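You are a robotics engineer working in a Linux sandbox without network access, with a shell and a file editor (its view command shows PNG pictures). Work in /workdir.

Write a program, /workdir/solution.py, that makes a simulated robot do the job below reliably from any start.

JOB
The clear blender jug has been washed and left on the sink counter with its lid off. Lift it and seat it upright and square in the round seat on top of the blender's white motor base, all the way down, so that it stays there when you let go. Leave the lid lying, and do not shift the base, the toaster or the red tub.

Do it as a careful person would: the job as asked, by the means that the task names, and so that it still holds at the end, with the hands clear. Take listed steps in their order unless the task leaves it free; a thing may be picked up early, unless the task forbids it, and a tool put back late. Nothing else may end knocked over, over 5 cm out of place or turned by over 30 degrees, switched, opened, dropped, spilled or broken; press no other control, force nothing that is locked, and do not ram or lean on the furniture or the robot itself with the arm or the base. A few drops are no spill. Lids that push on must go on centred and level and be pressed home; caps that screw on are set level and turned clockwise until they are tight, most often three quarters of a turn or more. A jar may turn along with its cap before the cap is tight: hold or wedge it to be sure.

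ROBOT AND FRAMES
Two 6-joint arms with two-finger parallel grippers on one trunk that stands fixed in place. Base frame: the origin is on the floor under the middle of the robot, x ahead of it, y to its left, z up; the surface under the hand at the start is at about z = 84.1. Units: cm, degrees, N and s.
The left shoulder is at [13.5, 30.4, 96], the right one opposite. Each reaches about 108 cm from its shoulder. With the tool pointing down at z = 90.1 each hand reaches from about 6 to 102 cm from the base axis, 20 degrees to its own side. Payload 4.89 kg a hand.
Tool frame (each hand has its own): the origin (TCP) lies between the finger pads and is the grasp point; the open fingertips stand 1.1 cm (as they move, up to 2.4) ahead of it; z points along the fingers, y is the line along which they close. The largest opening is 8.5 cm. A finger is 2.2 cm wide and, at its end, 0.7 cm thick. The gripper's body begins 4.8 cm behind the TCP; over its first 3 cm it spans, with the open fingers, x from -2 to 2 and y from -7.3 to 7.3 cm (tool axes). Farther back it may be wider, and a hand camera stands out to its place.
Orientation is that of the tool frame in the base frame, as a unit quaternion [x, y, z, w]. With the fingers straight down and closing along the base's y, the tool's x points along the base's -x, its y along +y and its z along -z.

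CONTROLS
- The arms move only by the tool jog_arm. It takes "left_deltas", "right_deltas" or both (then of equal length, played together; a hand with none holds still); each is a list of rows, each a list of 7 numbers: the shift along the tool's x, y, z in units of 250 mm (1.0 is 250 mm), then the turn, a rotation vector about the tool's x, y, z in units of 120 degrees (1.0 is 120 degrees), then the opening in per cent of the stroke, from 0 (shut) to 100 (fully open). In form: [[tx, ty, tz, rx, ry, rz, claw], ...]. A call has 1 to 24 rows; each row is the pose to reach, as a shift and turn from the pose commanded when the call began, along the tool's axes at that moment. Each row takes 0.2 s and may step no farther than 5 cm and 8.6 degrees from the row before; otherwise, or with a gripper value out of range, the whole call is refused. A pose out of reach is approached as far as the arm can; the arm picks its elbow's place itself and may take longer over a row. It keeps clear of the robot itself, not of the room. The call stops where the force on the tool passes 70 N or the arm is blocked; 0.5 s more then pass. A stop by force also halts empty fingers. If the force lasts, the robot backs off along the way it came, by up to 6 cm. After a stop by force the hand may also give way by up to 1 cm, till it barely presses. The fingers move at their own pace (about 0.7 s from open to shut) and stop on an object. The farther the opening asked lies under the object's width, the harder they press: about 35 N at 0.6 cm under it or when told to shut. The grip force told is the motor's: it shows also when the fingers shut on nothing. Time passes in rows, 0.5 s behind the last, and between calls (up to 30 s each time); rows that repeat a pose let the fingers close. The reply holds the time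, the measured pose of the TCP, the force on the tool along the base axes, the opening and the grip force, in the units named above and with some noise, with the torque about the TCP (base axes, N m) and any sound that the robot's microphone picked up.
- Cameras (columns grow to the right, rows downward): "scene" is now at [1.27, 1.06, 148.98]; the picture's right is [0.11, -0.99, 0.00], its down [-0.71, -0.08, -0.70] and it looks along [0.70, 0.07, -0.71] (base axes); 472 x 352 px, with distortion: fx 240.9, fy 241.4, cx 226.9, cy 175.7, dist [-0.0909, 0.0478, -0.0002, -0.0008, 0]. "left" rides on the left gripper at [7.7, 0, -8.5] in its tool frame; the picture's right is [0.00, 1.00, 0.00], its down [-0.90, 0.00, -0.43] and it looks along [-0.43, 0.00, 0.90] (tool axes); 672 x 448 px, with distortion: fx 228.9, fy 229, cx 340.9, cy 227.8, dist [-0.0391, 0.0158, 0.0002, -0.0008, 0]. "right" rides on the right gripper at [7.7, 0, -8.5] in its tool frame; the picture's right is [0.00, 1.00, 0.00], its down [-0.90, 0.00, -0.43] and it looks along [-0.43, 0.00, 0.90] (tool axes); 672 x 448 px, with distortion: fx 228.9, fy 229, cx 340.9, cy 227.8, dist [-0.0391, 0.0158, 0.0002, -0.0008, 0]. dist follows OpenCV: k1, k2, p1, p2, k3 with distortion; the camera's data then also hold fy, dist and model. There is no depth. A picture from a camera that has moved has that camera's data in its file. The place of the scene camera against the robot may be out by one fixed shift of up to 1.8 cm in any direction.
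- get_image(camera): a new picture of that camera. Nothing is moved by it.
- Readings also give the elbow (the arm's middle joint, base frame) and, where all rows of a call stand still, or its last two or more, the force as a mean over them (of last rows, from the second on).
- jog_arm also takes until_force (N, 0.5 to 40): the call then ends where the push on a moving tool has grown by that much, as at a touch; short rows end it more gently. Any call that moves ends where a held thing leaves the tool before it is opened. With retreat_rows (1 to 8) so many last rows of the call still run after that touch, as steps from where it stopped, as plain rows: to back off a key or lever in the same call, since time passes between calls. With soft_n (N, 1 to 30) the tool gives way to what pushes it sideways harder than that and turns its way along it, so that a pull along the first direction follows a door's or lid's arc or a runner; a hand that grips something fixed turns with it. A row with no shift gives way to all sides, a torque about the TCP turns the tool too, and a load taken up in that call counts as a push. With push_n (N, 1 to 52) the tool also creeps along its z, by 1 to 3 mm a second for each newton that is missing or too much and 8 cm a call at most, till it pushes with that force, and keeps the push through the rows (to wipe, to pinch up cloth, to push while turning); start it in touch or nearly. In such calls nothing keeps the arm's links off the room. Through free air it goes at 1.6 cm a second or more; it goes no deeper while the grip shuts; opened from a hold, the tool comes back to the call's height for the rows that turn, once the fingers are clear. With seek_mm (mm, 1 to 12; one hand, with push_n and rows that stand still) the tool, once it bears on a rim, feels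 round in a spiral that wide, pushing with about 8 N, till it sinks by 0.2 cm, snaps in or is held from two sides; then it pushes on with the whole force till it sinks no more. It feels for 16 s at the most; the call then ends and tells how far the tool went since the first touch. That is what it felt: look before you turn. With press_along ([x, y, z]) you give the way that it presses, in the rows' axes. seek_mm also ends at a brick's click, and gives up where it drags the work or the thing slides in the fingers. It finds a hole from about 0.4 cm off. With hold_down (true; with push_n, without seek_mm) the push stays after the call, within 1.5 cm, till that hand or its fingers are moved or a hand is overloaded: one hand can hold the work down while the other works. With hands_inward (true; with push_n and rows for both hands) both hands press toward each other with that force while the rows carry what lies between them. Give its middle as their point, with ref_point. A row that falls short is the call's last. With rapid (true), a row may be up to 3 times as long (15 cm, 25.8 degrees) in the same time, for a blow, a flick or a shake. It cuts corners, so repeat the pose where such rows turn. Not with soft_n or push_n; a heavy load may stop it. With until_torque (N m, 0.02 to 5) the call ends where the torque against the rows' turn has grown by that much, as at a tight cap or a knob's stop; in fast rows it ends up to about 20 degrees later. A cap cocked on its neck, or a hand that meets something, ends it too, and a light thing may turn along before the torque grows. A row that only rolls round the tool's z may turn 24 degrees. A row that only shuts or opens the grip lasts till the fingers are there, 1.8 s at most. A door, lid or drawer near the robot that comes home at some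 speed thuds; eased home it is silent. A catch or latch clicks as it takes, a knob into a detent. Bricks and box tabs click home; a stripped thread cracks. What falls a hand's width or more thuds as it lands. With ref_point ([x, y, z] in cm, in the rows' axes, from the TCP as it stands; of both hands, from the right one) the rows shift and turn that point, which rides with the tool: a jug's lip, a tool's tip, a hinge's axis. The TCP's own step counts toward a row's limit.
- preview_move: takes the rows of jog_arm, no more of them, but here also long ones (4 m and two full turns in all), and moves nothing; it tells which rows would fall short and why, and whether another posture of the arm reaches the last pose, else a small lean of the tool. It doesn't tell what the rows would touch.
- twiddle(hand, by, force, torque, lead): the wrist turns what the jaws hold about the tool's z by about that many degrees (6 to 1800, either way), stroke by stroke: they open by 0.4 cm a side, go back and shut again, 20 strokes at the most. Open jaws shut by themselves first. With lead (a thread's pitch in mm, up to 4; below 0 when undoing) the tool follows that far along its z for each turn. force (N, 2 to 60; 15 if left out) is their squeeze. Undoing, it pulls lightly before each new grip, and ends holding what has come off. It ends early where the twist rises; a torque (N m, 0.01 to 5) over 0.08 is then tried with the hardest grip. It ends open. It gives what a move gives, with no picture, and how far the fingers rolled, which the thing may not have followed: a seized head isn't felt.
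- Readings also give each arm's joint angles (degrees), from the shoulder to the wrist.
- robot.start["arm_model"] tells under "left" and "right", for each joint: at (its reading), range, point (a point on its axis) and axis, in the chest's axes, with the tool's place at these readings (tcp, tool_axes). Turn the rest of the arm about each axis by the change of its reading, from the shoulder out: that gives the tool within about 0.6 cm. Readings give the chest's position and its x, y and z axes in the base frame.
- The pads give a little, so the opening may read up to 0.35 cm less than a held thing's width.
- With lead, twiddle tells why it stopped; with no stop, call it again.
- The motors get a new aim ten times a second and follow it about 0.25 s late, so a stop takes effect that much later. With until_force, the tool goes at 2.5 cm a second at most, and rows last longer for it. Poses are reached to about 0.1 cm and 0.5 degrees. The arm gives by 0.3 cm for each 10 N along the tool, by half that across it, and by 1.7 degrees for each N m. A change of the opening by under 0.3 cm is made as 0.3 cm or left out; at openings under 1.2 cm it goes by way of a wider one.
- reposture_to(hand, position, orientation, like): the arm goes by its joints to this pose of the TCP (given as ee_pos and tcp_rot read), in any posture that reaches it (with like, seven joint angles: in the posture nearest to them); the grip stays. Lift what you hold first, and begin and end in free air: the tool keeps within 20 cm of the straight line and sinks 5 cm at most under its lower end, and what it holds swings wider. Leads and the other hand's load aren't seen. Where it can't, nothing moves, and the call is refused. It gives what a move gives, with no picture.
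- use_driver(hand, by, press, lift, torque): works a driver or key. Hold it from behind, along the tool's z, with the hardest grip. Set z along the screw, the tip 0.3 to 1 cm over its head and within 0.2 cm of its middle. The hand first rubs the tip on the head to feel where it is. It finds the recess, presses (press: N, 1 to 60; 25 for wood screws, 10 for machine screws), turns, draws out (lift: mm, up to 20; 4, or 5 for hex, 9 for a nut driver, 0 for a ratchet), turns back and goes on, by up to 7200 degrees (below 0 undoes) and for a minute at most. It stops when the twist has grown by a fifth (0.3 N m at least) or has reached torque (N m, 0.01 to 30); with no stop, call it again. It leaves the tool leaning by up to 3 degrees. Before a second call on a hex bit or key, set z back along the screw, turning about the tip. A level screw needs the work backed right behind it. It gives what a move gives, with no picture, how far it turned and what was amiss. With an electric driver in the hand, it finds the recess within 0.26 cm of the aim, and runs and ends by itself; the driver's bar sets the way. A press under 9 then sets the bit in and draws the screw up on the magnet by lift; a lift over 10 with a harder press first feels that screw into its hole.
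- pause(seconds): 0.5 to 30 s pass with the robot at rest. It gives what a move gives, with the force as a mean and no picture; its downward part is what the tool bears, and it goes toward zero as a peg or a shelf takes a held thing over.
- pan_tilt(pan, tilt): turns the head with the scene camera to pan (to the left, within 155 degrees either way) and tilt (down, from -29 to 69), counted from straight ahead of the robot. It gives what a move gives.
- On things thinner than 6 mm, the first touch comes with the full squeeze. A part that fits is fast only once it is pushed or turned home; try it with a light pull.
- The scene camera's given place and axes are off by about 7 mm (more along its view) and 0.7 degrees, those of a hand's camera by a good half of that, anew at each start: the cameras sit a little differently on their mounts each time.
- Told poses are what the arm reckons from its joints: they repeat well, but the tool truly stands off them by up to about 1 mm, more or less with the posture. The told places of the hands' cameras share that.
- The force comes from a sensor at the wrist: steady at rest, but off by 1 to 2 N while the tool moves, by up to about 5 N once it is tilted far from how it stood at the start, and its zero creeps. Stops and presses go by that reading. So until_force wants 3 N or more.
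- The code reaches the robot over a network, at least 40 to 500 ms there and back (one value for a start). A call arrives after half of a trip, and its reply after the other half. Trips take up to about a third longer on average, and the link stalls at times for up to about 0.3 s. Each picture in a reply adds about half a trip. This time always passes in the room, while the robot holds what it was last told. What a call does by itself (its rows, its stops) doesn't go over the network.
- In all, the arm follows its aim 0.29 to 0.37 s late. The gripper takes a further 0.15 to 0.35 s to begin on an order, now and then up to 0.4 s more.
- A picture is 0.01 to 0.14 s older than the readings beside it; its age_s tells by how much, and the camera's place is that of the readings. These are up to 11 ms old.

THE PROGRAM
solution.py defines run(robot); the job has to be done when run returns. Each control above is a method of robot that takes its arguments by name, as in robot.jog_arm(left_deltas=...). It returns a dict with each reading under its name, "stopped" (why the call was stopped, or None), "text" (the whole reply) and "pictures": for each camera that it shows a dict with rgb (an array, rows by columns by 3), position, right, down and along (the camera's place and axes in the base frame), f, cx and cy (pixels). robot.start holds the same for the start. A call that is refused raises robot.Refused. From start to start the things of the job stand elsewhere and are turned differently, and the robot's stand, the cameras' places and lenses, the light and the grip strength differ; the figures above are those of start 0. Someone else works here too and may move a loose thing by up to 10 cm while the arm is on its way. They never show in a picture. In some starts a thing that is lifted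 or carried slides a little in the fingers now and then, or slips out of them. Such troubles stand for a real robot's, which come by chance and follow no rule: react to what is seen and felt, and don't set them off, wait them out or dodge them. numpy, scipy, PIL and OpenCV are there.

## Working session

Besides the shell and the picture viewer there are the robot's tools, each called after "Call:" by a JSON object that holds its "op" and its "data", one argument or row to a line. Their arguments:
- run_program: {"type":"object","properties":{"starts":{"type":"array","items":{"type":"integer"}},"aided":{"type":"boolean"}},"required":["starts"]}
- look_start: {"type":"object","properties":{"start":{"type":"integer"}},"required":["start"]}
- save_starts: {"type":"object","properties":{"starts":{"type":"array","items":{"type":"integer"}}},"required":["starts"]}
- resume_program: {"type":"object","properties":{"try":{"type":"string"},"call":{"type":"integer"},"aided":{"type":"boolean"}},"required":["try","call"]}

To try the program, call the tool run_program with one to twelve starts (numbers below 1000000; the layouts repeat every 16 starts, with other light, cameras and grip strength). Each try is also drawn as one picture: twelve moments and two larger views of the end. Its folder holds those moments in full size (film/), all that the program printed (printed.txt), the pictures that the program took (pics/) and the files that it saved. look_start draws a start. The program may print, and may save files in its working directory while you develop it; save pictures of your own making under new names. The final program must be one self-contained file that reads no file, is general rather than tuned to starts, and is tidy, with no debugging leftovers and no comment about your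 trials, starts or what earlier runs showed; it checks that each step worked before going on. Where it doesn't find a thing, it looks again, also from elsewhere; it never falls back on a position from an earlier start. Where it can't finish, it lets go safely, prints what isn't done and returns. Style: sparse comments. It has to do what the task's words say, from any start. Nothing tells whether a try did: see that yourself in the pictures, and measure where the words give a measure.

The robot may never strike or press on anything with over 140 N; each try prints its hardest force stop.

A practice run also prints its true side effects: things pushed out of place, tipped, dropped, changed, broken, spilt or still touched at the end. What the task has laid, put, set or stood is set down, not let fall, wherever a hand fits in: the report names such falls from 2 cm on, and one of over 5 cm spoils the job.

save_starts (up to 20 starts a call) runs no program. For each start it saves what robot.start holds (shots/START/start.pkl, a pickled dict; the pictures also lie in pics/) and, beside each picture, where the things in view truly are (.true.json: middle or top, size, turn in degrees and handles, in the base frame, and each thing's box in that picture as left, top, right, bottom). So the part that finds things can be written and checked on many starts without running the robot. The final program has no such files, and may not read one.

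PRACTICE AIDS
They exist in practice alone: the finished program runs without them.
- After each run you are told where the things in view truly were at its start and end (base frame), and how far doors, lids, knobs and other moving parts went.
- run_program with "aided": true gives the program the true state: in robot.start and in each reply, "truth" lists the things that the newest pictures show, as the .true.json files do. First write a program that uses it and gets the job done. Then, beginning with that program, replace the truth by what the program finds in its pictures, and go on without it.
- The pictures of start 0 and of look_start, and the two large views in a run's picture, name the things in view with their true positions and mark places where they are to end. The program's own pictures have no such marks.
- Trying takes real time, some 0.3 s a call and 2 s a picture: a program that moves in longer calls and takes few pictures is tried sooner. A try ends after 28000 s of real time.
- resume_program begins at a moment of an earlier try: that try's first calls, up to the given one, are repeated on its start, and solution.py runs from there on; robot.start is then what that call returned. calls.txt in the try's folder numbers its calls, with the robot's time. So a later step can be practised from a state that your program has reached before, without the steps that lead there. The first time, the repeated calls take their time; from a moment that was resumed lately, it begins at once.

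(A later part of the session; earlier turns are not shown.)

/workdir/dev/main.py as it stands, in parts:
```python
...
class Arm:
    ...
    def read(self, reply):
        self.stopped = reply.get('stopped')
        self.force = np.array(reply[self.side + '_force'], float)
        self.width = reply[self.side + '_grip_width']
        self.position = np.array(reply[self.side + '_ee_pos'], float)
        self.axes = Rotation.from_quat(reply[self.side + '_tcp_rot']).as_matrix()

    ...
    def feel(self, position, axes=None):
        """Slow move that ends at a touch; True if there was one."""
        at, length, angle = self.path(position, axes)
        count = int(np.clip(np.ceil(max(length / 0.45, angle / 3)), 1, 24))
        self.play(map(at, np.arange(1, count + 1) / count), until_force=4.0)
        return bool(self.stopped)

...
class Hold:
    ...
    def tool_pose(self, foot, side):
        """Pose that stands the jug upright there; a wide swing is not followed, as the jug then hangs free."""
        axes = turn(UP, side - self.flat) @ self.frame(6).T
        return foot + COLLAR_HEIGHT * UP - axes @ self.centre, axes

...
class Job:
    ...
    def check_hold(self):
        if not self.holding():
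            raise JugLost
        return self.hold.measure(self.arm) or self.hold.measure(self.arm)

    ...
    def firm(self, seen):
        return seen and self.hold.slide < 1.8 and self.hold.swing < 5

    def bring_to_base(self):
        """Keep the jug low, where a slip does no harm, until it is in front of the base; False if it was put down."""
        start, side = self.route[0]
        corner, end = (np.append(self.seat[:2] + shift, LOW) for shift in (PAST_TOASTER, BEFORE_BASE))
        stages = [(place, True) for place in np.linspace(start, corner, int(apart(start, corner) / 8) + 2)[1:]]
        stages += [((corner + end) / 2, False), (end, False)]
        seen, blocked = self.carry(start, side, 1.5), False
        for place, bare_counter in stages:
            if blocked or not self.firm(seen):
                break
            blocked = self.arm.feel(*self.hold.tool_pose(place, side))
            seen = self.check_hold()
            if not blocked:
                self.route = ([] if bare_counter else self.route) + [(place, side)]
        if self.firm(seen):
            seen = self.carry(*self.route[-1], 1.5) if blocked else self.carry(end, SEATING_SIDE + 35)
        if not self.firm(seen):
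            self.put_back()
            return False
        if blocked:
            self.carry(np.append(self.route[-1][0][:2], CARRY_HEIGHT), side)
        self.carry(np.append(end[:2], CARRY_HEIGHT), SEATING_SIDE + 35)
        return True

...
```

Call:
{"op": "run_program", "data": {
  "starts": [100,101,102,103,104,105,106,107,108,109,110,111]
}}

```text
start 100: the program ran to its end; ended at 151 s after 82 calls; force stops 0; side effects: none; picture: runs/017_start100/film.png
truly, at the start (base frame, cm): blender jug middle [33.8, 11.2, 94.9], turned 108.0 degrees; blender seat top [70.9, 46.5, 97.6], turned -25.0 degrees; toaster lever middle [55.0, 25.7, 96.0], slid to -0.0 (shut 0.0, open 6.8); toaster middle [57.6, 27.1, 92.6], turned -62.0 degrees; toaster cancel button middle [48.5, 25.6, 87.5], slid to -0.0 (shut 0.0, open 0.2); blender plug middle [45.4, 52.3, 86.7], turned -9.0 degrees; blender cord middle [45.0, 44.7, 84.7]; red tub lid middle [67.4, 7.0, 100.8], turned 0.0 degrees; toaster browning dial middle [51.0, 20.2, 87.5], turned to 100.0 degrees (shut 0.0, open 250.0); blender dial middle [67.1, 38.4, 89.6], turned to 0.0 degrees (shut 0.0, open 120.0); blender middle [70.9, 46.4, 91.6], turned -25.0 degrees
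truly, at the end (base frame, cm): blender jug middle [71.3, 48.8, 108.4], turned 77.0 degrees; blender seat top [70.9, 46.5, 97.6], turned -25.0 degrees; toaster lever middle [55.0, 25.7, 96.0], slid to -0.0 (shut 0.0, open 6.8); tissue pack middle [41.5, -36.0, 87.9], turned -8.0 degrees; blender plug middle [45.4, 52.3, 86.7], turned -9.0 degrees; blender cord middle [45.0, 44.7, 84.7]; toaster middle [57.6, 27.1, 92.6], turned -62.0 degrees; toaster cancel button middle [48.5, 25.6, 87.5], slid to -0.0 (shut 0.0, open 0.2)
truly, parts that move: toaster lever slides from 0 (shut) to 68 (open) mm: -0 at the start, -0 to -0 on the way, -0 at the end; toaster cancel button slides from 0 (shut) to 2 (open) mm: -0 at the start, -0 to -0 on the way, -0 at the end; toaster browning dial turns from 0 (shut) to 250 (open) degrees: 100 at the start, 100 to 100 on the way, 100 at the end; blender dial turns from 0 (shut) to 120 (open) degrees: 0 at the start, 0 to 0 on the way, 0 at the end
The jug is seated on the base.

start 101: the program ran to its end; ended at 131 s after 74 calls; force stops 0; side effects: none; picture: runs/017_start101/film.png
truly, at the start (base frame, cm): blender jug middle [52.9, 29.9, 94.9], turned 90.0 degrees; blender seat top [90.9, 56.5, 97.6], turned -25.0 degrees; red tub lid middle [87.4, 17.0, 100.8], turned 0.0 degrees
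truly, at the end (base frame, cm): blender jug middle [91.3, 58.6, 108.4], turned 75.0 degrees; blender seat top [90.9, 56.5, 97.6], turned -25.0 degrees; toaster lever middle [75.0, 35.7, 96.0], slid to -0.0 (shut 0.0, open 6.8); blender plug middle [65.4, 62.3, 86.7], turned -9.0 degrees; blender cord middle [65.0, 54.7, 84.7]; toaster middle [77.6, 37.1, 92.6], turned -62.0 degrees; toaster cancel button middle [68.5, 35.6, 87.5], slid to -0.0 (shut 0.0, open 0.2)
truly, parts that move: toaster lever slides from 0 (shut) to 68 (open) mm: -0 at the start, -0 to -0 on the way, -0 at the end; toaster cancel button slides from 0 (shut) to 2 (open) mm: -0 at the start, -0 to -0 on the way, -0 at the end; toaster browning dial turns from 0 (shut) to 250 (open) degrees: 100 at the start, 100 to 100 on the way, 100 at the end; blender dial turns from 0 (shut) to 120 (open) degrees: 0 at the start, 0 to 0 on the way, 0 at the end
The jug is seated on the base.

start 102: the program ran to its end; ended at 138 s after 83 calls; force stops 0; side effects: none; picture: runs/017_start102/film.png
truly, at the start (base frame, cm): blender jug middle [50.7, 19.0, 94.9], turned -69.0 degrees; blender seat top [90.9, 56.5, 97.6], turned -25.0 degrees
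truly, at the end (base frame, cm): blender jug middle [90.5, 54.8, 108.4], turned -105.0 degrees; blender seat top [90.9, 56.5, 97.6], turned -25.0 degrees; toaster lever middle [75.0, 35.7, 96.0], slid to -0.0 (shut 0.0, open 6.8); blender plug middle [65.4, 62.3, 86.7], turned -9.0 degrees; blender cord middle [65.0, 54.7, 84.7]; toaster middle [77.6, 37.1, 92.6], turned -62.0 degrees; toaster cancel button middle [68.5, 35.6, 87.5], slid to -0.0 (shut 0.0, open 0.2)
truly, parts that move: toaster lever slides from 0 (shut) to 68 (open) mm: -0 at the start, -0 to -0 on the way, -0 at the end; toaster cancel button slides from 0 (shut) to 2 (open) mm: -0 at the start, -0 to -0 on the way, -0 at the end; blender dial turns from 0 (shut) to 120 (open) degrees: 0 at the start, 0 to 0 on the way, 0 at the end; toaster browning dial turns from 0 (shut) to 250 (open) degrees: 100 at the start, 100 to 100 on the way, 100 at the end
The jug is seated on the base.

start 103: the program ran to its end; ended at 118 s after 76 calls; force stops 0; side effects: none; picture: runs/017_start103/film.png
truly, at the start (base frame, cm): blender jug middle [48.2, 26.9, 94.9], turned -16.0 degrees; blender seat top [85.9, 56.5, 97.6], turned -25.0 degrees; blender plug middle [60.4, 62.3, 86.7], turned -9.0 degrees; toaster lever middle [70.0, 35.7, 96.0], slid to -0.0 (shut 0.0, open 6.8); blender cord middle [60.0, 54.7, 84.7]; toaster cancel button middle [63.5, 35.6, 87.5], slid to -0.0 (shut 0.0, open 0.2); toaster middle [72.6, 37.1, 92.6], turned -62.0 degrees
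truly, at the end (base frame, cm): blender jug middle [86.5, 54.6, 108.4], turned -69.0 degrees; blender seat top [85.9, 56.5, 97.6], turned -25.0 degrees; toaster lever middle [70.0, 35.7, 96.0], slid to -0.0 (shut 0.0, open 6.8); blender plug middle [60.4, 62.3, 86.7], turned -9.0 degrees; blender cord middle [60.0, 54.7, 84.7]; toaster middle [72.6, 37.1, 92.6], turned -62.0 degrees; toaster cancel button middle [63.5, 35.6, 87.5], slid to -0.0 (shut 0.0, open 0.2); tissue pack middle [56.5, -26.0, 87.9], turned -8.0 degrees
truly, parts that move: toaster lever slides from 0 (shut) to 68 (open) mm: -0 at the start, -0 to -0 on the way, -0 at the end; toaster cancel button slides from 0 (shut) to 2 (open) mm: -0 at the start, -0 to -0 on the way, -0 at the end; toaster browning dial turns from 0 (shut) to 250 (open) degrees: 100 at the start, 100 to 100 on the way, 100 at the end; blender dial turns from 0 (shut) to 120 (open) degrees: 0 at the start, 0 to 0 on the way, 0 at the end
The jug is seated on the base.

start 104: the program ran to its end; ended at 90 s after 56 calls; force stops 0; side effects: none; picture: runs/017_start104/film.png
truly, at the start (base frame, cm): blender jug middle [47.9, 32.4, 94.9], turned -152.0 degrees; blender seat top [85.9, 61.5, 97.6], turned -25.0 degrees
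truly, at the end (base frame, cm): blender jug middle [85.0, 63.4, 108.4], turned 112.0 degrees; blender seat top [85.9, 61.5, 97.6], turned -25.0 degrees; toaster lever middle [70.0, 40.7, 96.0], slid to -0.0 (shut 0.0, open 6.8); blender plug middle [60.4, 67.3, 86.7], turned -9.0 degrees; blender cord middle [60.0, 59.7, 84.7]; toaster middle [72.6, 42.1, 92.6], turned -62.0 degrees; toaster cancel button middle [63.5, 40.6, 87.5], slid to -0.0 (shut 0.0, open 0.2); tissue pack middle [56.5, -21.0, 87.9], turned -8.0 degrees
truly, parts that move: toaster lever slides from 0 (shut) to 68 (open) mm: -0 at the start, -0 to -0 on the way, -0 at the end; toaster browning dial turns from 0 (shut) to 250 (open) degrees: 100 at the start, 100 to 100 on the way, 100 at the end; blender dial turns from 0 (shut) to 120 (open) degrees: 0 at the start, 0 to 0 on the way, 0 at the end; toaster cancel button slides from 0 (shut) to 2 (open) mm: -0 at the start, -0 to -0 on the way, -0 at the end
The jug is seated on the base.

start 105: the program ran to its end; ended at 110 s after 68 calls; force stops 0; side effects: none; picture: runs/017_start105/film.png
truly, at the start (base frame, cm): blender jug middle [50.8, 27.3, 94.9], turned -157.0 degrees; blender seat top [90.9, 56.5, 97.6], turned -25.0 degrees; blender plug middle [65.4, 62.3, 86.7], turned -9.0 degrees; blender cord middle [65.0, 54.7, 84.7]; toaster lever middle [75.0, 35.7, 96.0], slid to -0.0 (shut 0.0, open 6.8); toaster cancel button middle [68.5, 35.6, 87.5], slid to -0.0 (shut 0.0, open 0.2); toaster middle [77.6, 37.1, 92.6], turned -62.0 degrees; toaster browning dial middle [71.0, 30.2, 87.5], turned to 100.0 degrees (shut 0.0, open 250.0)
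truly, at the end (base frame, cm): blender jug middle [89.0, 55.3, 108.4], turned -143.0 degrees; blender seat top [90.9, 56.5, 97.6], turned -25.0 degrees; toaster lever middle [75.0, 35.7, 96.0], slid to -0.0 (shut 0.0, open 6.8); blender plug middle [65.4, 62.3, 86.7], turned -9.0 degrees; blender cord middle [65.0, 54.7, 84.7]; toaster middle [77.6, 37.1, 92.6], turned -62.0 degrees; toaster cancel button middle [68.5, 35.6, 87.5], slid to -0.0 (shut 0.0, open 0.2); toaster browning dial middle [71.0, 30.2, 87.5], turned to 100.0 degrees (shut 0.0, open 250.0)
truly, parts that move: toaster lever slides from 0 (shut) to 68 (open) mm: -0 at the start, -0 to -0 on the way, -0 at the end; toaster cancel button slides from 0 (shut) to 2 (open) mm: -0 at the start, -0 to -0 on the way, -0 at the end; toaster browning dial turns from 0 (shut) to 250 (open) degrees: 100 at the start, 100 to 100 on the way, 100 at the end; blender dial turns from 0 (shut) to 120 (open) degrees: 0 at the start, 0 to 0 on the way, 0 at the end
The jug is seated on the base.

start 106: the program ran to its end; ended at 121 s after 58 calls; force stops 0; side effects: none; picture: runs/017_start106/film.png
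truly, at the start (base frame, cm): blender jug middle [29.3, 10.7, 94.9], turned 27.0 degrees; blender seat top [70.9, 46.5, 97.6], turned -25.0 degrees; toaster lever middle [55.0, 25.7, 96.0], slid to -0.0 (shut 0.0, open 6.8); red tub lid middle [67.4, 7.0, 100.8], turned 0.0 degrees; toaster browning dial middle [51.0, 20.2, 87.5], turned to 100.0 degrees (shut 0.0, open 250.0); toaster cancel button middle [48.5, 25.6, 87.5], slid to -0.0 (shut 0.0, open 0.2); toaster middle [57.6, 27.1, 92.6], turned -62.0 degrees; red tub middle [67.4, 7.0, 92.4], turned 0.0 degrees; blender plug middle [45.4, 52.3, 86.7], turned -9.0 degrees; blender cord middle [45.0, 44.7, 84.7]
truly, at the end (base frame, cm): blender jug middle [71.6, 44.8, 108.4], turned -69.0 degrees; blender seat top [70.9, 46.5, 97.6], turned -25.0 degrees; toaster lever middle [55.0, 25.7, 96.0], slid to -0.0 (shut 0.0, open 6.8); tissue pack middle [41.5, -36.0, 87.9], turned -8.0 degrees; blender plug middle [45.4, 52.3, 86.7], turned -9.0 degrees; blender cord middle [45.0, 44.7, 84.7]; toaster middle [57.6, 27.1, 92.6], turned -62.0 degrees; toaster cancel button middle [48.5, 25.6, 87.5], slid to -0.0 (shut 0.0, open 0.2)
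truly, parts that move: toaster lever slides from 0 (shut) to 68 (open) mm: -0 at the start, -0 to -0 on the way, -0 at the end; toaster browning dial turns from 0 (shut) to 250 (open) degrees: 100 at the start, 100 to 100 on the way, 100 at the end; toaster cancel button slides from 0 (shut) to 2 (open) mm: -0 at the start, -0 to -0 on the way, -0 at the end; blender dial turns from 0 (shut) to 120 (open) degrees: 0 at the start, 0 to 0 on the way, 0 at the end
The jug is seated on the base.

start 107: the program ran to its end; ended at 91 s after 56 calls; force stops 0; side effects: none; picture: runs/017_start107/film.png
truly, at the start (base frame, cm): blender jug middle [58.2, 23.8, 94.9], turned -89.0 degrees; blender seat top [90.9, 56.5, 97.6], turned -25.0 degrees; toaster lever middle [75.0, 35.7, 96.0], slid to -0.0 (shut 0.0, open 6.8); toaster cancel button middle [68.5, 35.6, 87.5], slid to -0.0 (shut 0.0, open 0.2)
truly, at the end (base frame, cm): blender jug middle [89.0, 55.4, 108.4], turned -140.0 degrees; blender seat top [90.9, 56.5, 97.6], turned -25.0 degrees; toaster lever middle [75.0, 35.7, 96.0], slid to -0.0 (shut 0.0, open 6.8); blender plug middle [65.4, 62.3, 86.7], turned -9.0 degrees; blender cord middle [65.0, 54.7, 84.7]; toaster middle [77.6, 37.1, 92.6], turned -62.0 degrees; toaster cancel button middle [68.5, 35.6, 87.5], slid to -0.0 (shut 0.0, open 0.2)
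truly, parts that move: toaster lever slides from 0 (shut) to 68 (open) mm: -0 at the start, -0 to -0 on the way, -0 at the end; toaster cancel button slides from 0 (shut) to 2 (open) mm: -0 at the start, -0 to -0 on the way, -0 at the end; toaster browning dial turns from 0 (shut) to 250 (open) degrees: 100 at the start, 100 to 100 on the way, 100 at the end; blender dial turns from 0 (shut) to 120 (open) degrees: 0 at the start, 0 to 0 on the way, 0 at the end
The jug is seated on the base.

start 108: the program ran to its end; ended at 85 s after 56 calls; force stops 0; side effects: none; picture: runs/017_start108/film.png
truly, at the start (base frame, cm): blender jug middle [31.4, 13.6, 94.9], turned 37.0 degrees; blender seat top [70.9, 46.5, 97.6], turned -25.0 degrees; red tub lid middle [67.4, 7.0, 100.8], turned 0.0 degrees; toaster lever middle [55.0, 25.7, 96.0], slid to -0.0 (shut 0.0, open 6.8); blender plug middle [45.4, 52.3, 86.7], turned -9.0 degrees; blender cord middle [45.0, 44.7, 84.7]; toaster cancel button middle [48.5, 25.6, 87.5], slid to -0.0 (shut 0.0, open 0.2)
truly, at the end (base frame, cm): blender jug middle [71.5, 44.7, 108.4], turned -69.0 degrees; blender seat top [70.9, 46.5, 97.6], turned -25.0 degrees; toaster lever middle [55.0, 25.7, 96.0], slid to -0.0 (shut 0.0, open 6.8); tissue pack middle [41.5, -36.0, 87.9], turned -8.0 degrees; blender plug middle [45.4, 52.3, 86.7], turned -9.0 degrees; blender cord middle [45.0, 44.7, 84.7]; toaster middle [57.6, 27.1, 92.6], turned -62.0 degrees; toaster cancel button middle [48.5, 25.6, 87.5], slid to -0.0 (shut 0.0, open 0.2)
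truly, parts that move: toaster lever slides from 0 (shut) to 68 (open) mm: -0 at the start, -0 to -0 on the way, -0 at the end; toaster cancel button slides from 0 (shut) to 2 (open) mm: -0 at the start, -0 to -0 on the way, -0 at the end; toaster browning dial turns from 0 (shut) to 250 (open) degrees: 100 at the start, 100 to 100 on the way, 100 at the end; blender dial turns from 0 (shut) to 120 (open) degrees: 0 at the start, 0 to 0 on the way, 0 at the end
The jug is seated on the base.

start 109: the program ran to its end; ended at 116 s after 68 calls; force stops 0; side effects: none; picture: runs/017_start109/film.png
truly, at the start (base frame, cm): blender jug middle [47.2, 27.4, 94.9], turned 114.0 degrees; blender seat top [90.9, 56.5, 97.6], turned -25.0 degrees; toaster lever middle [75.0, 35.7, 96.0], slid to -0.0 (shut 0.0, open 6.8); blender cord middle [65.0, 54.7, 84.7]; blender plug middle [65.4, 62.3, 86.7], turned -9.0 degrees
truly, at the end (base frame, cm): blender jug middle [91.2, 58.7, 108.4], turned 76.0 degrees; blender seat top [90.9, 56.5, 97.6], turned -25.0 degrees; toaster lever middle [75.0, 35.7, 96.0], slid to -0.0 (shut 0.0, open 6.8); blender plug middle [65.4, 62.3, 86.7], turned -9.0 degrees; blender cord middle [65.0, 54.7, 84.7]; toaster middle [77.6, 37.1, 92.6], turned -62.0 degrees; toaster cancel button middle [68.5, 35.6, 87.5], slid to -0.0 (shut 0.0, open 0.2)
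truly, parts that move: toaster lever slides from 0 (shut) to 68 (open) mm: -0 at the start, -0 to -0 on the way, -0 at the end; toaster cancel button slides from 0 (shut) to 2 (open) mm: -0 at the start, -0 to -0 on the way, -0 at the end; toaster browning dial turns from 0 (shut) to 250 (open) degrees: 100 at the start, 100 to 100 on the way, 100 at the end; blender dial turns from 0 (shut) to 120 (open) degrees: 0 at the start, 0 to 0 on the way, 0 at the end
The jug is seated on the base.

start 110: the program ran to its end; ended at 119 s after 78 calls; force stops 0; side effects: none; picture: runs/017_start110/film.png
truly, at the start (base frame, cm): blender jug middle [52.2, 24.6, 94.9], turned 40.0 degrees; blender seat top [90.9, 56.5, 97.6], turned -25.0 degrees; blender plug middle [65.4, 62.3, 86.7], turned -9.0 degrees; blender cord middle [65.0, 54.7, 84.7]; toaster lever middle [75.0, 35.7, 96.0], slid to -0.0 (shut 0.0, open 6.8)
truly, at the end (base frame, cm): blender jug middle [91.6, 54.5, 108.4], turned -69.0 degrees; blender seat top [90.9, 56.5, 97.6], turned -25.0 degrees; toaster lever middle [75.0, 35.7, 96.0], slid to -0.0 (shut 0.0, open 6.8); blender plug middle [65.4, 62.3, 86.7], turned -9.0 degrees; blender cord middle [65.0, 54.7, 84.7]; toaster middle [77.6, 37.1, 92.6], turned -62.0 degrees; toaster cancel button middle [68.5, 35.6, 87.5], slid to -0.0 (shut 0.0, open 0.2)
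truly, parts that move: toaster lever slides from 0 (shut) to 68 (open) mm: -0 at the start, -0 to -0 on the way, -0 at the end; toaster cancel button slides from 0 (shut) to 2 (open) mm: -0 at the start, -0 to -0 on the way, -0 at the end; toaster browning dial turns from 0 (shut) to 250 (open) degrees: 100 at the start, 100 to 100 on the way, 100 at the end; blender dial turns from 0 (shut) to 120 (open) degrees: 0 at the start, 0 to 0 on the way, 0 at the end
The jug is seated on the base.

start 111: the program ran to its end; ended at 82 s after 58 calls; force stops 0; side effects: none; picture: runs/017_start111/film.png
truly, at the start (base frame, cm): blender jug middle [33.3, 11.7, 94.9], turned 124.0 degrees; blender seat top [70.9, 46.5, 97.6], turned -25.0 degrees; toaster lever middle [55.0, 25.7, 96.0], slid to -0.0 (shut 0.0, open 6.8); red tub lid middle [67.4, 7.0, 100.8], turned 0.0 degrees; blender plug middle [45.4, 52.3, 86.7], turned -9.0 degrees; blender cord middle [45.0, 44.7, 84.7]; toaster middle [57.6, 27.1, 92.6], turned -62.0 degrees; toaster cancel button middle [48.5, 25.6, 87.5], slid to -0.0 (shut 0.0, open 0.2); toaster browning dial middle [51.0, 20.2, 87.5], turned to 100.0 degrees (shut 0.0, open 250.0); red tub middle [67.4, 7.0, 92.4], turned 0.0 degrees; blender dial middle [67.1, 38.4, 89.6], turned to 0.0 degrees (shut 0.0, open 120.0)
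truly, at the end (base frame, cm): blender jug middle [71.4, 48.6, 108.4], turned 76.0 degrees; blender seat top [70.9, 46.5, 97.6], turned -25.0 degrees; toaster lever middle [55.0, 25.7, 96.0], slid to -0.0 (shut 0.0, open 6.8); tissue pack middle [41.5, -36.0, 87.9], turned -8.0 degrees; blender plug middle [45.4, 52.3, 86.7], turned -9.0 degrees; blender cord middle [45.0, 44.7, 84.7]; toaster middle [57.6, 27.1, 92.6], turned -62.0 degrees; toaster cancel button middle [48.5, 25.6, 87.5], slid to -0.0 (shut 0.0, open 0.2)
truly, parts that move: toaster lever slides from 0 (shut) to 68 (open) mm: -0 at the start, -0 to -0 on the way, -0 at the end; toaster cancel button slides from 0 (shut) to 2 (open) mm: -0 at the start, -0 to -0 on the way, -0 at the end; toaster browning dial turns from 0 (shut) to 250 (open) degrees: 100 at the start, 100 to 100 on the way, 100 at the end; blender dial turns from 0 (shut) to 120 (open) degrees: 0 at the start, 0 to 0 on the way, 0 at the end
The jug is seated on the base.
```

```bash
cd /workdir && ls runs/017_start100 runs/017_start100/pics | head -24; cat > dev/story.py <<'EOF'
import sys,glob,json,numpy as np
for pat in sys.argv[1:]:
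  for r in sorted(glob.glob(f'runs/{pat}_start*')):
    zs=[]
    for f in sorted(glob.glob(r+'/pics/*left.json')):
        d=json.load(open(f)); p=np.array(d['position']); A=np.array([d['right'],d['down'],d['along']])
        x=-0.9*A[1]-0.43*A[2]; z=-0.43*A[1]+0.9*A[2]
        tcp=p-7.7*x+8.5*z
        zs.append('%.0f'%tcp[2])
    print(r.split('_')[-1],' '.join(zs))
EOF
python dev/story.py 017; python - <<'EOF'
import cv2,glob,numpy as np
ims=[]
for r in sorted(glob.glob('/workdir/runs/017_start*')):
    f=sorted(glob.glob(r+'/pics/*left.png'))[-1]
    im=cv2.imread(f); h,w=im.shape[:2]; im=cv2.resize(im[30:330,300:672],(372,300)); cv2.putText(im,r.split('_')[-1],(5,18),0,0.6,(0,0,255),2); ims.append(im)
cv2.imwrite('/workdir/dev/m.png',np.vstack([np.hstack(ims[i:i+4]) for i in range(0,12,4)]))
EOF
```

```text
runs/017_start100:
calls.txt
film
film.png
pics
printed.txt
solution.py

runs/017_start100/pics:
000_left.json
000_left.png
000_right.json
000_right.png
000_scene.json
000_scene.png
004_left.json
004_left.png
005_scene.json
005_scene.png
007_left.json
007_left.png
011_left.json
011_left.png
015_left.json
start100 123 125 123 118 125 115 115 115 110 102 105 105 104 115 115 115 110 102 105 105 105 105 105 105 122 121 118 116 123 125
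start101 123 125 122 118 125 115 115 115 110 115 115 116 115 115 115 110 102 105 105 105 105 105 105 105 122 121 118 116 123 125
start102 124 125 122 118 125 115 115 115 110 102 105 105 115 115 115 110 102 105 105 106 106 106 106 106 123 121 119 118 117 123 125
start103 121 125 122 118 125 115 115 115 110 115 115 125 115 115 115 110 102 105 106 106 106 105 106 105 123 122 119 117 123 125
start104 129 125 122 118 125 115 115 115 110 102 105 105 106 106 105 106 123 122 119 117 123 125
start105 120 125 122 118 125 115 115 115 110 115 115 115 110 102 105 105 106 106 106 106 106 122 121 118 116 123 125
start106 124 125 122 118 125 115 115 115 110 102 105 105 105 105 105 105 105 122 121 118 116 123 125
start107 119 125 122 118 125 115 115 115 110 102 105 105 105 105 105 105 122 121 119 116 123 125
start108 123 125 122 118 125 115 115 115 110 102 105 105 105 105 105 105 122 121 118 116 123 125
start109 121 125 122 118 125 115 115 115 110 115 115 115 110 102 105 105 105 105 105 105 105 122 121 118 116 123 125
start110 120 125 122 118 125 115 115 116 110 102 105 105 115 115 115 110 102 105 106 106 106 106 106 122 121 119 116 123 125
start111 122 125 122 118 125 115 116 115 110 102 105 106 105 105 106 123 123 121 119 117 123 125
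```

View /workdir/dev/m.png

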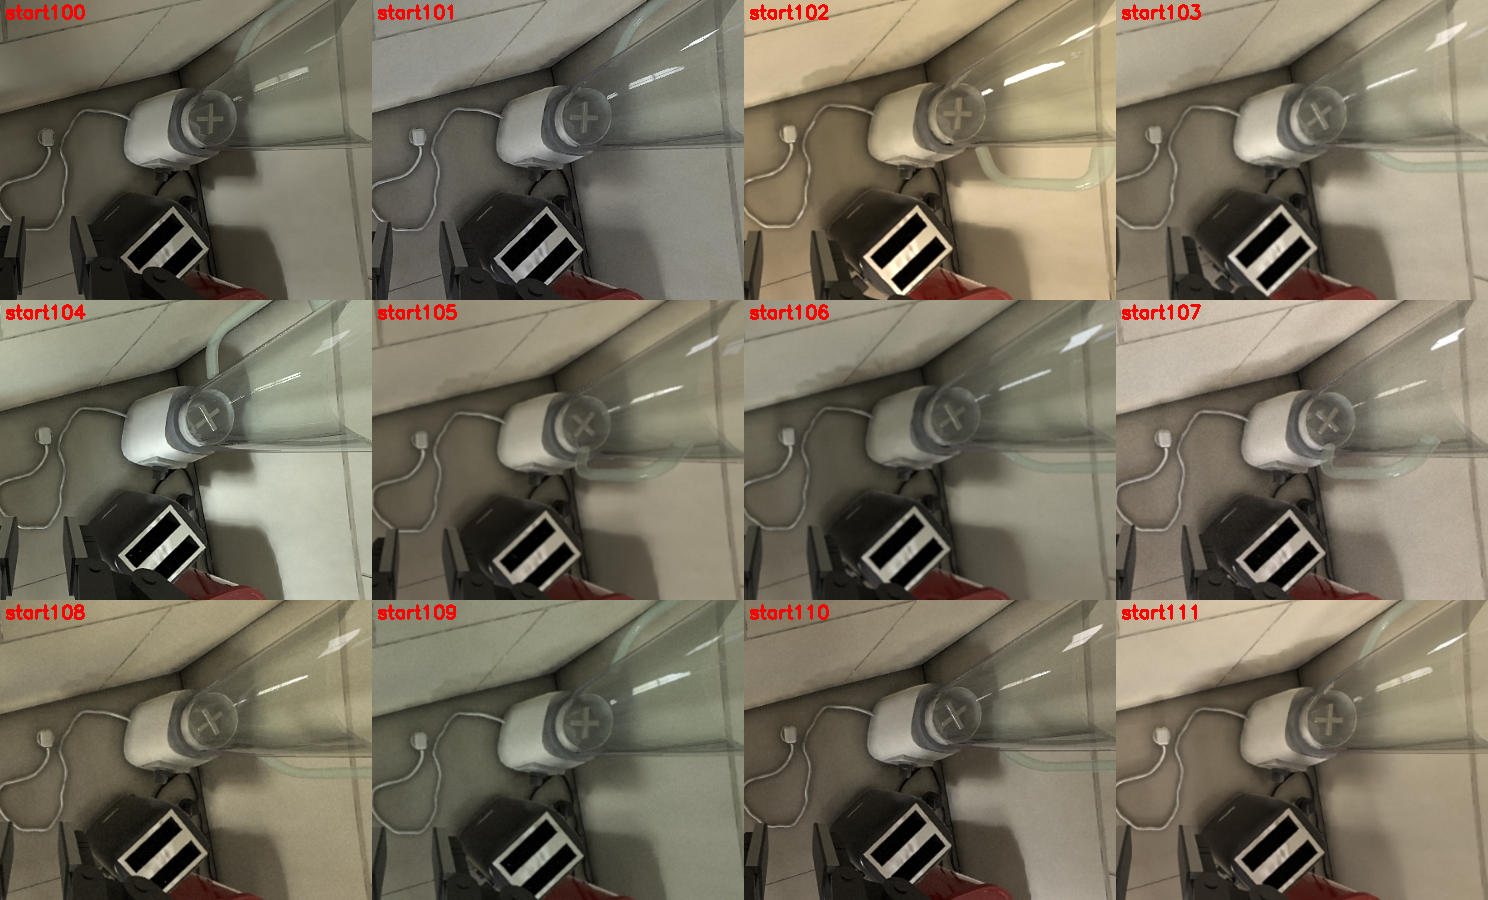

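```bash
cd /workdir && sed -n 22,42p runs/017_start111/calls.txt | tr '\n' ';'; python - <<'EOF'
import cv2,glob,json,numpy as np
def get(r,idx):
    fs=sorted(glob.glob(f'/workdir/runs/017_start{r}/pics/*left.png')); out=[]
    for i in idx:
        im=cv2.imread(fs[i]); d=json.load(open(fs[i][:-3]+'json')); A=np.array([d['right'],d['down'],d['along']])
        tcp=np.array(d['position'])-7.7*(-0.9*A[1]-0.43*A[2])+8.5*(-0.43*A[1]+0.9*A[2])
        im=cv2.resize(im[60:400,130:590],(380,281)); cv2.putText(im,f'{r} {fs[i].split("/")[-1][:3]} {np.round(tcp,1)}',(5,18),0,0.5,(0,0,255),1); out.append(im)
    return np.hstack(out)
cv2.imwrite('/workdir/dev/m.png',np.vstack([get(111,[11,12,13,14]),get(100,[9,10,11,12]),get(102,[9,10,11,12]),get(110,[9,10,11,12])]))
EOF
```

```text
22 32.1 s get_image;23 33.4 s jog_arm;24 37.3 s jog_arm;25 37.4 s get_image;26 38.5 s pause;27 40.5 s jog_arm;28 42.0 s jog_arm;29 42.0 s get_image;30 46.1 s jog_arm;31 46.2 s get_image;32 49.8 s jog_arm;33 49.9 s get_image;34 52.4 s jog_arm;35 52.4 s get_image;36 54.1 s jog_arm;37 54.2 s get_image;38 56.5 s jog_arm;39 56.5 s get_image;40 59.4 s jog_arm;41 59.4 s get_image;42 63.1 s jog_arm;
```

View /workdir/dev/m.png

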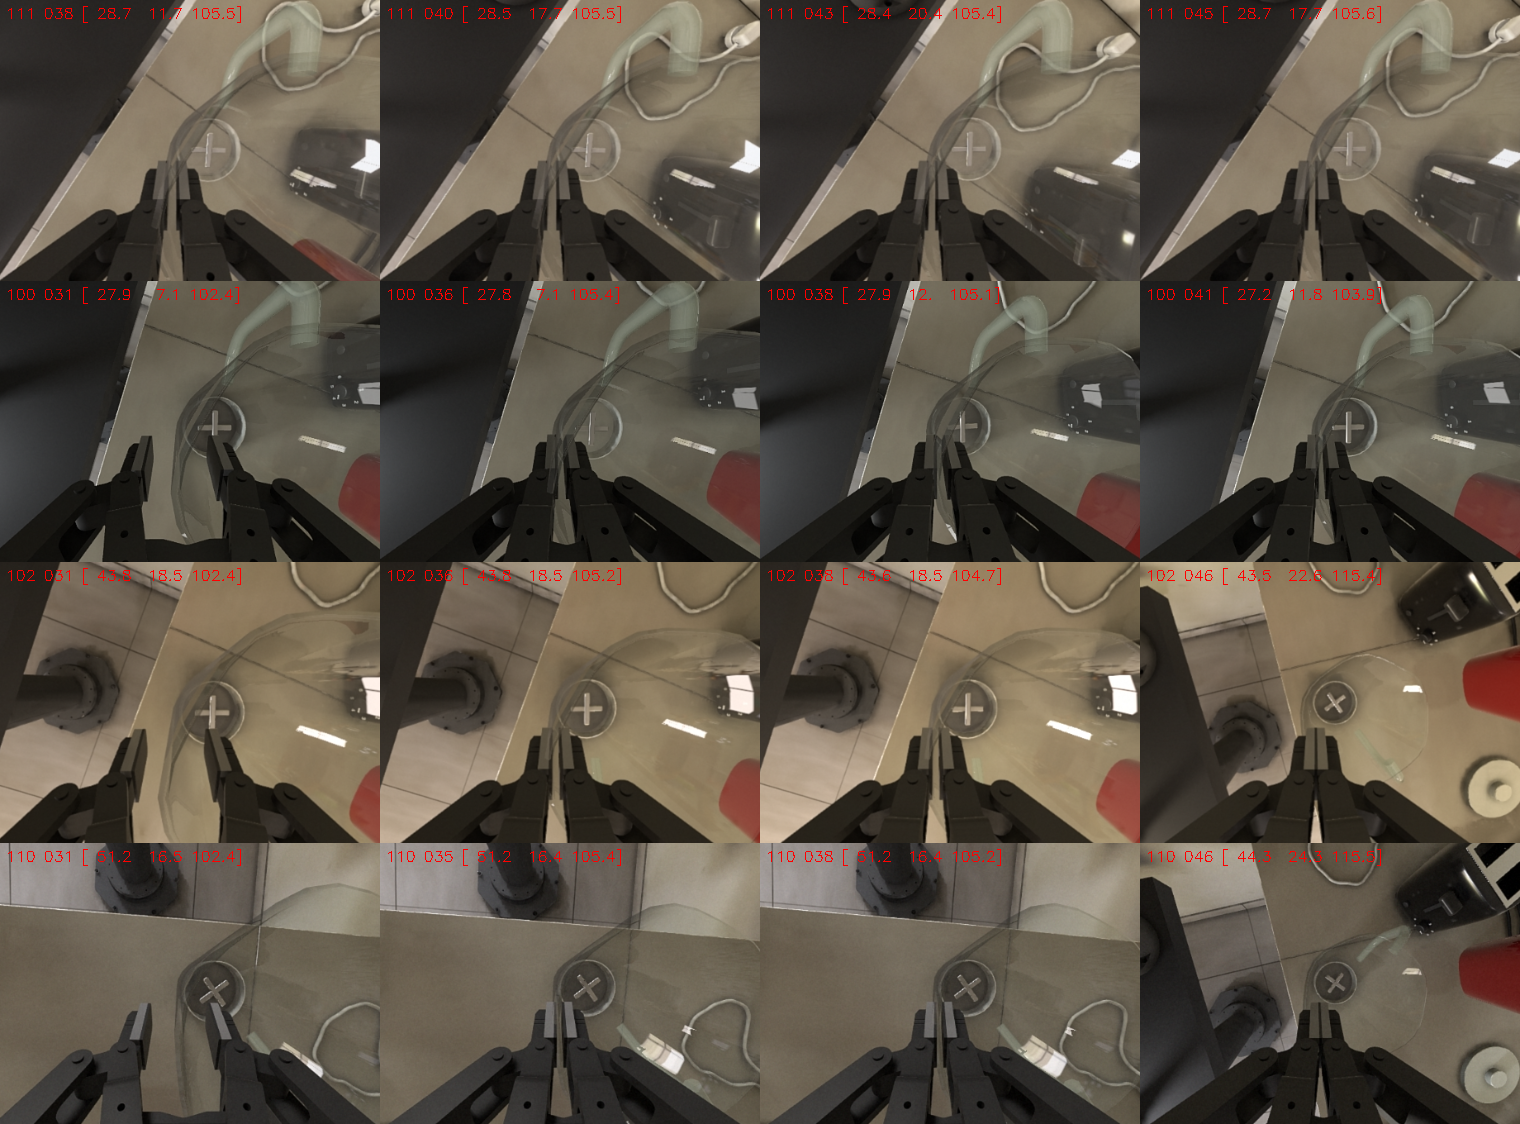

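```bash
cd /workdir && python - <<'EOF'
import glob,re
n=0
for f in sorted(glob.glob('runs/01[1-6]_start*/log.txt')):
    L=open(f).read().split('\n'); on=False
    for i,l in enumerate(L):
        if l.startswith('pinch') and 'True' in l: on=True; n+=1
        if l.startswith('bring_to_base'): on=False
        if on and 'stopped in row' in l and 'force on the tool' in l:
            m=[x for x in L[i+1:i+4] if x.startswith('measure')]
            nxt=[x for x in L[i+1:i+5] if x.startswith('lower')]
            if not nxt: print(f.split('/')[1], l[:260], '\n     ', m[0][16:70] if m else '')
print(n)
EOF
python dev/story.py 01[2-6] | grep -cE "10[56] 12[123] 12[123] 12[0-2]"
```

```text
011_start23   #30 jog_arm t=44.4 [ 45.04  23.61 105.51] F [-0.7 -2.3 -0.8] w 0.81 q [11  3  0 97 80 97 -3] stopped in row 9 (left hand): the force on the tool changed by as much as was asked; the commanded pose now lies on the row's line, as far along as the tool got  
      > True slide 2.97 swing 0.8 foot [46.79 29.95 84.13] c
011_start25   #34 jog_arm t=61.5 [ 53.79  34.98 105.6 ] F [-0.4 -0.4 -8. ] w 0.4 q [ -2   9   0  90  81 100 -14] stopped in row 12 (left hand): the force on the tool changed by as much as was asked; the commanded pose now lies on the row's line, as far along as the tool g 
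      > True slide 0.56 swing 0.7 foot [55.11 41.28 86.58] c
011_start9   #61 jog_arm t=97.6 [ 52.73  32.04 105.66] F [-0.4 -1.2  1.2] w 0.75 q [  1   9   0  91  81 101  -9] stopped in row 5 (left hand): the force on the tool changed by as much as was asked; the commanded pose now lies on the row's line, as far along as the tool g 
      > True slide 3.31 swing 2.8 foot [54.3  38.28 83.9 ] c
012_start29   #30 jog_arm t=48.6 [ 43.79  26.9  105.58] F [-0.5 -0.7 -0.4] w 0.8 q [ 14  -6   0 108  94 109 -51] stopped in row 13 (left hand): the force on the tool changed by as much as was asked; the commanded pose now lies on the row's line, as far along as the tool g 
      > True slide 2.70 swing 2.5 foot [49.19 29.26 84.27] c
012_start37   #30 jog_arm t=48.9 [ 46.72  32.58 105.7 ] F [-1.3  0.   0.3] w 0.79 q [  6 -10   0 115 108 111 -83] stopped in row 12 (left hand): the force on the tool changed by as much as was asked; the commanded pose now lies on the row's line, as far along as the tool  
      > True slide 2.99 swing 3.8 foot [52.28 32.51 84.02] c
012_start9   #36 jog_arm t=65.4 [ 56.84  42.17 105.49] F [ 0.2 -0.4 -5.4] w 0.4 q [ -9  12   0  88  82 103 -18] stopped in row 11 (left hand): the force on the tool changed by as much as was asked; the commanded pose now lies on the row's line, as far along as the tool g 
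      > True slide 0.33 swing 1.1 foot [58.07 48.85 86.83] c
015_start32   #40 jog_arm t=68.5 [ 35.49   4.52 105.68] F [0.4 0.3 1.2] w 0.76 q [ 41   8   0  92  82 101 -14] stopped in row 8 (left hand): the force on the tool changed by as much as was asked; the commanded pose now lies on the row's line, as far along as the tool got  
      > True slide 2.91 swing 4.3 foot [39.77  7.8  84.04] c
015_start32   #64 jog_arm t=108.0 [ 32.95  10.62 105.47] F [ 0.6  0.6 -6. ] w 0.4 q [ 37   0   0 101  83 101 -17] stopped in row 17 (left hand): the force on the tool changed by as much as was asked; the commanded pose now lies on the row's line, as far along as the tool  
      > True slide 0.34 swing 0.1 foot [38.51 14.38 86.77] c
015_start32   #179 jog_arm t=266.6 [ 28.64  26.66 105.03] F [ 1.1  0.6 -5.8] w 0.43 q [ 21 -24   0 121  85 107 -41] stopped in row 7 (left hand): the force on the tool changed by as much as was asked; the commanded pose now lies on the row's line, as far along as the tool 
      > True slide -0.34 swing 0.4 foot [34.45 29.53 86.92] 
56
15
```

```bash
cd /workdir && cat > dev/patch.py <<'EOF'
p='dev/main.py'
s=open(p).read()
def rep(a,b,n=1):
    global s
    assert s.count(a)==n,(a,s.count(a))
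    s=s.replace(a,b)
rep('''            blocked = self.arm.feel(*self.hold.tool_pose(place, side))
            seen = self.check_hold()
''','''            seen, blocked = self.glide(place, side)
''')
rep('''    def bring_to_base(self):''','''    def glide(self, foot, side):
        """Guarded carry; one stop may be a mere jolt, so the way counts as blocked at the second."""
        for _ in range(2):
            blocked = self.arm.feel(*self.hold.tool_pose(foot, side))
            seen = self.check_hold()
            if not (blocked and self.firm(seen)):
                break
        return seen, blocked

    def bring_to_base(self):''')
open(p,'w').write(s)
EOF
python dev/patch.py; cp dev/main.py dev/main_v7.py; cp dev/main.py solution.py; python -B -c "import solution"; awk 'length>120{print FNR": "length}' solution.py; md5sum solution.py
```

```text
32b32858d62ef15c30c48fdb306da1bf  solution.py
```

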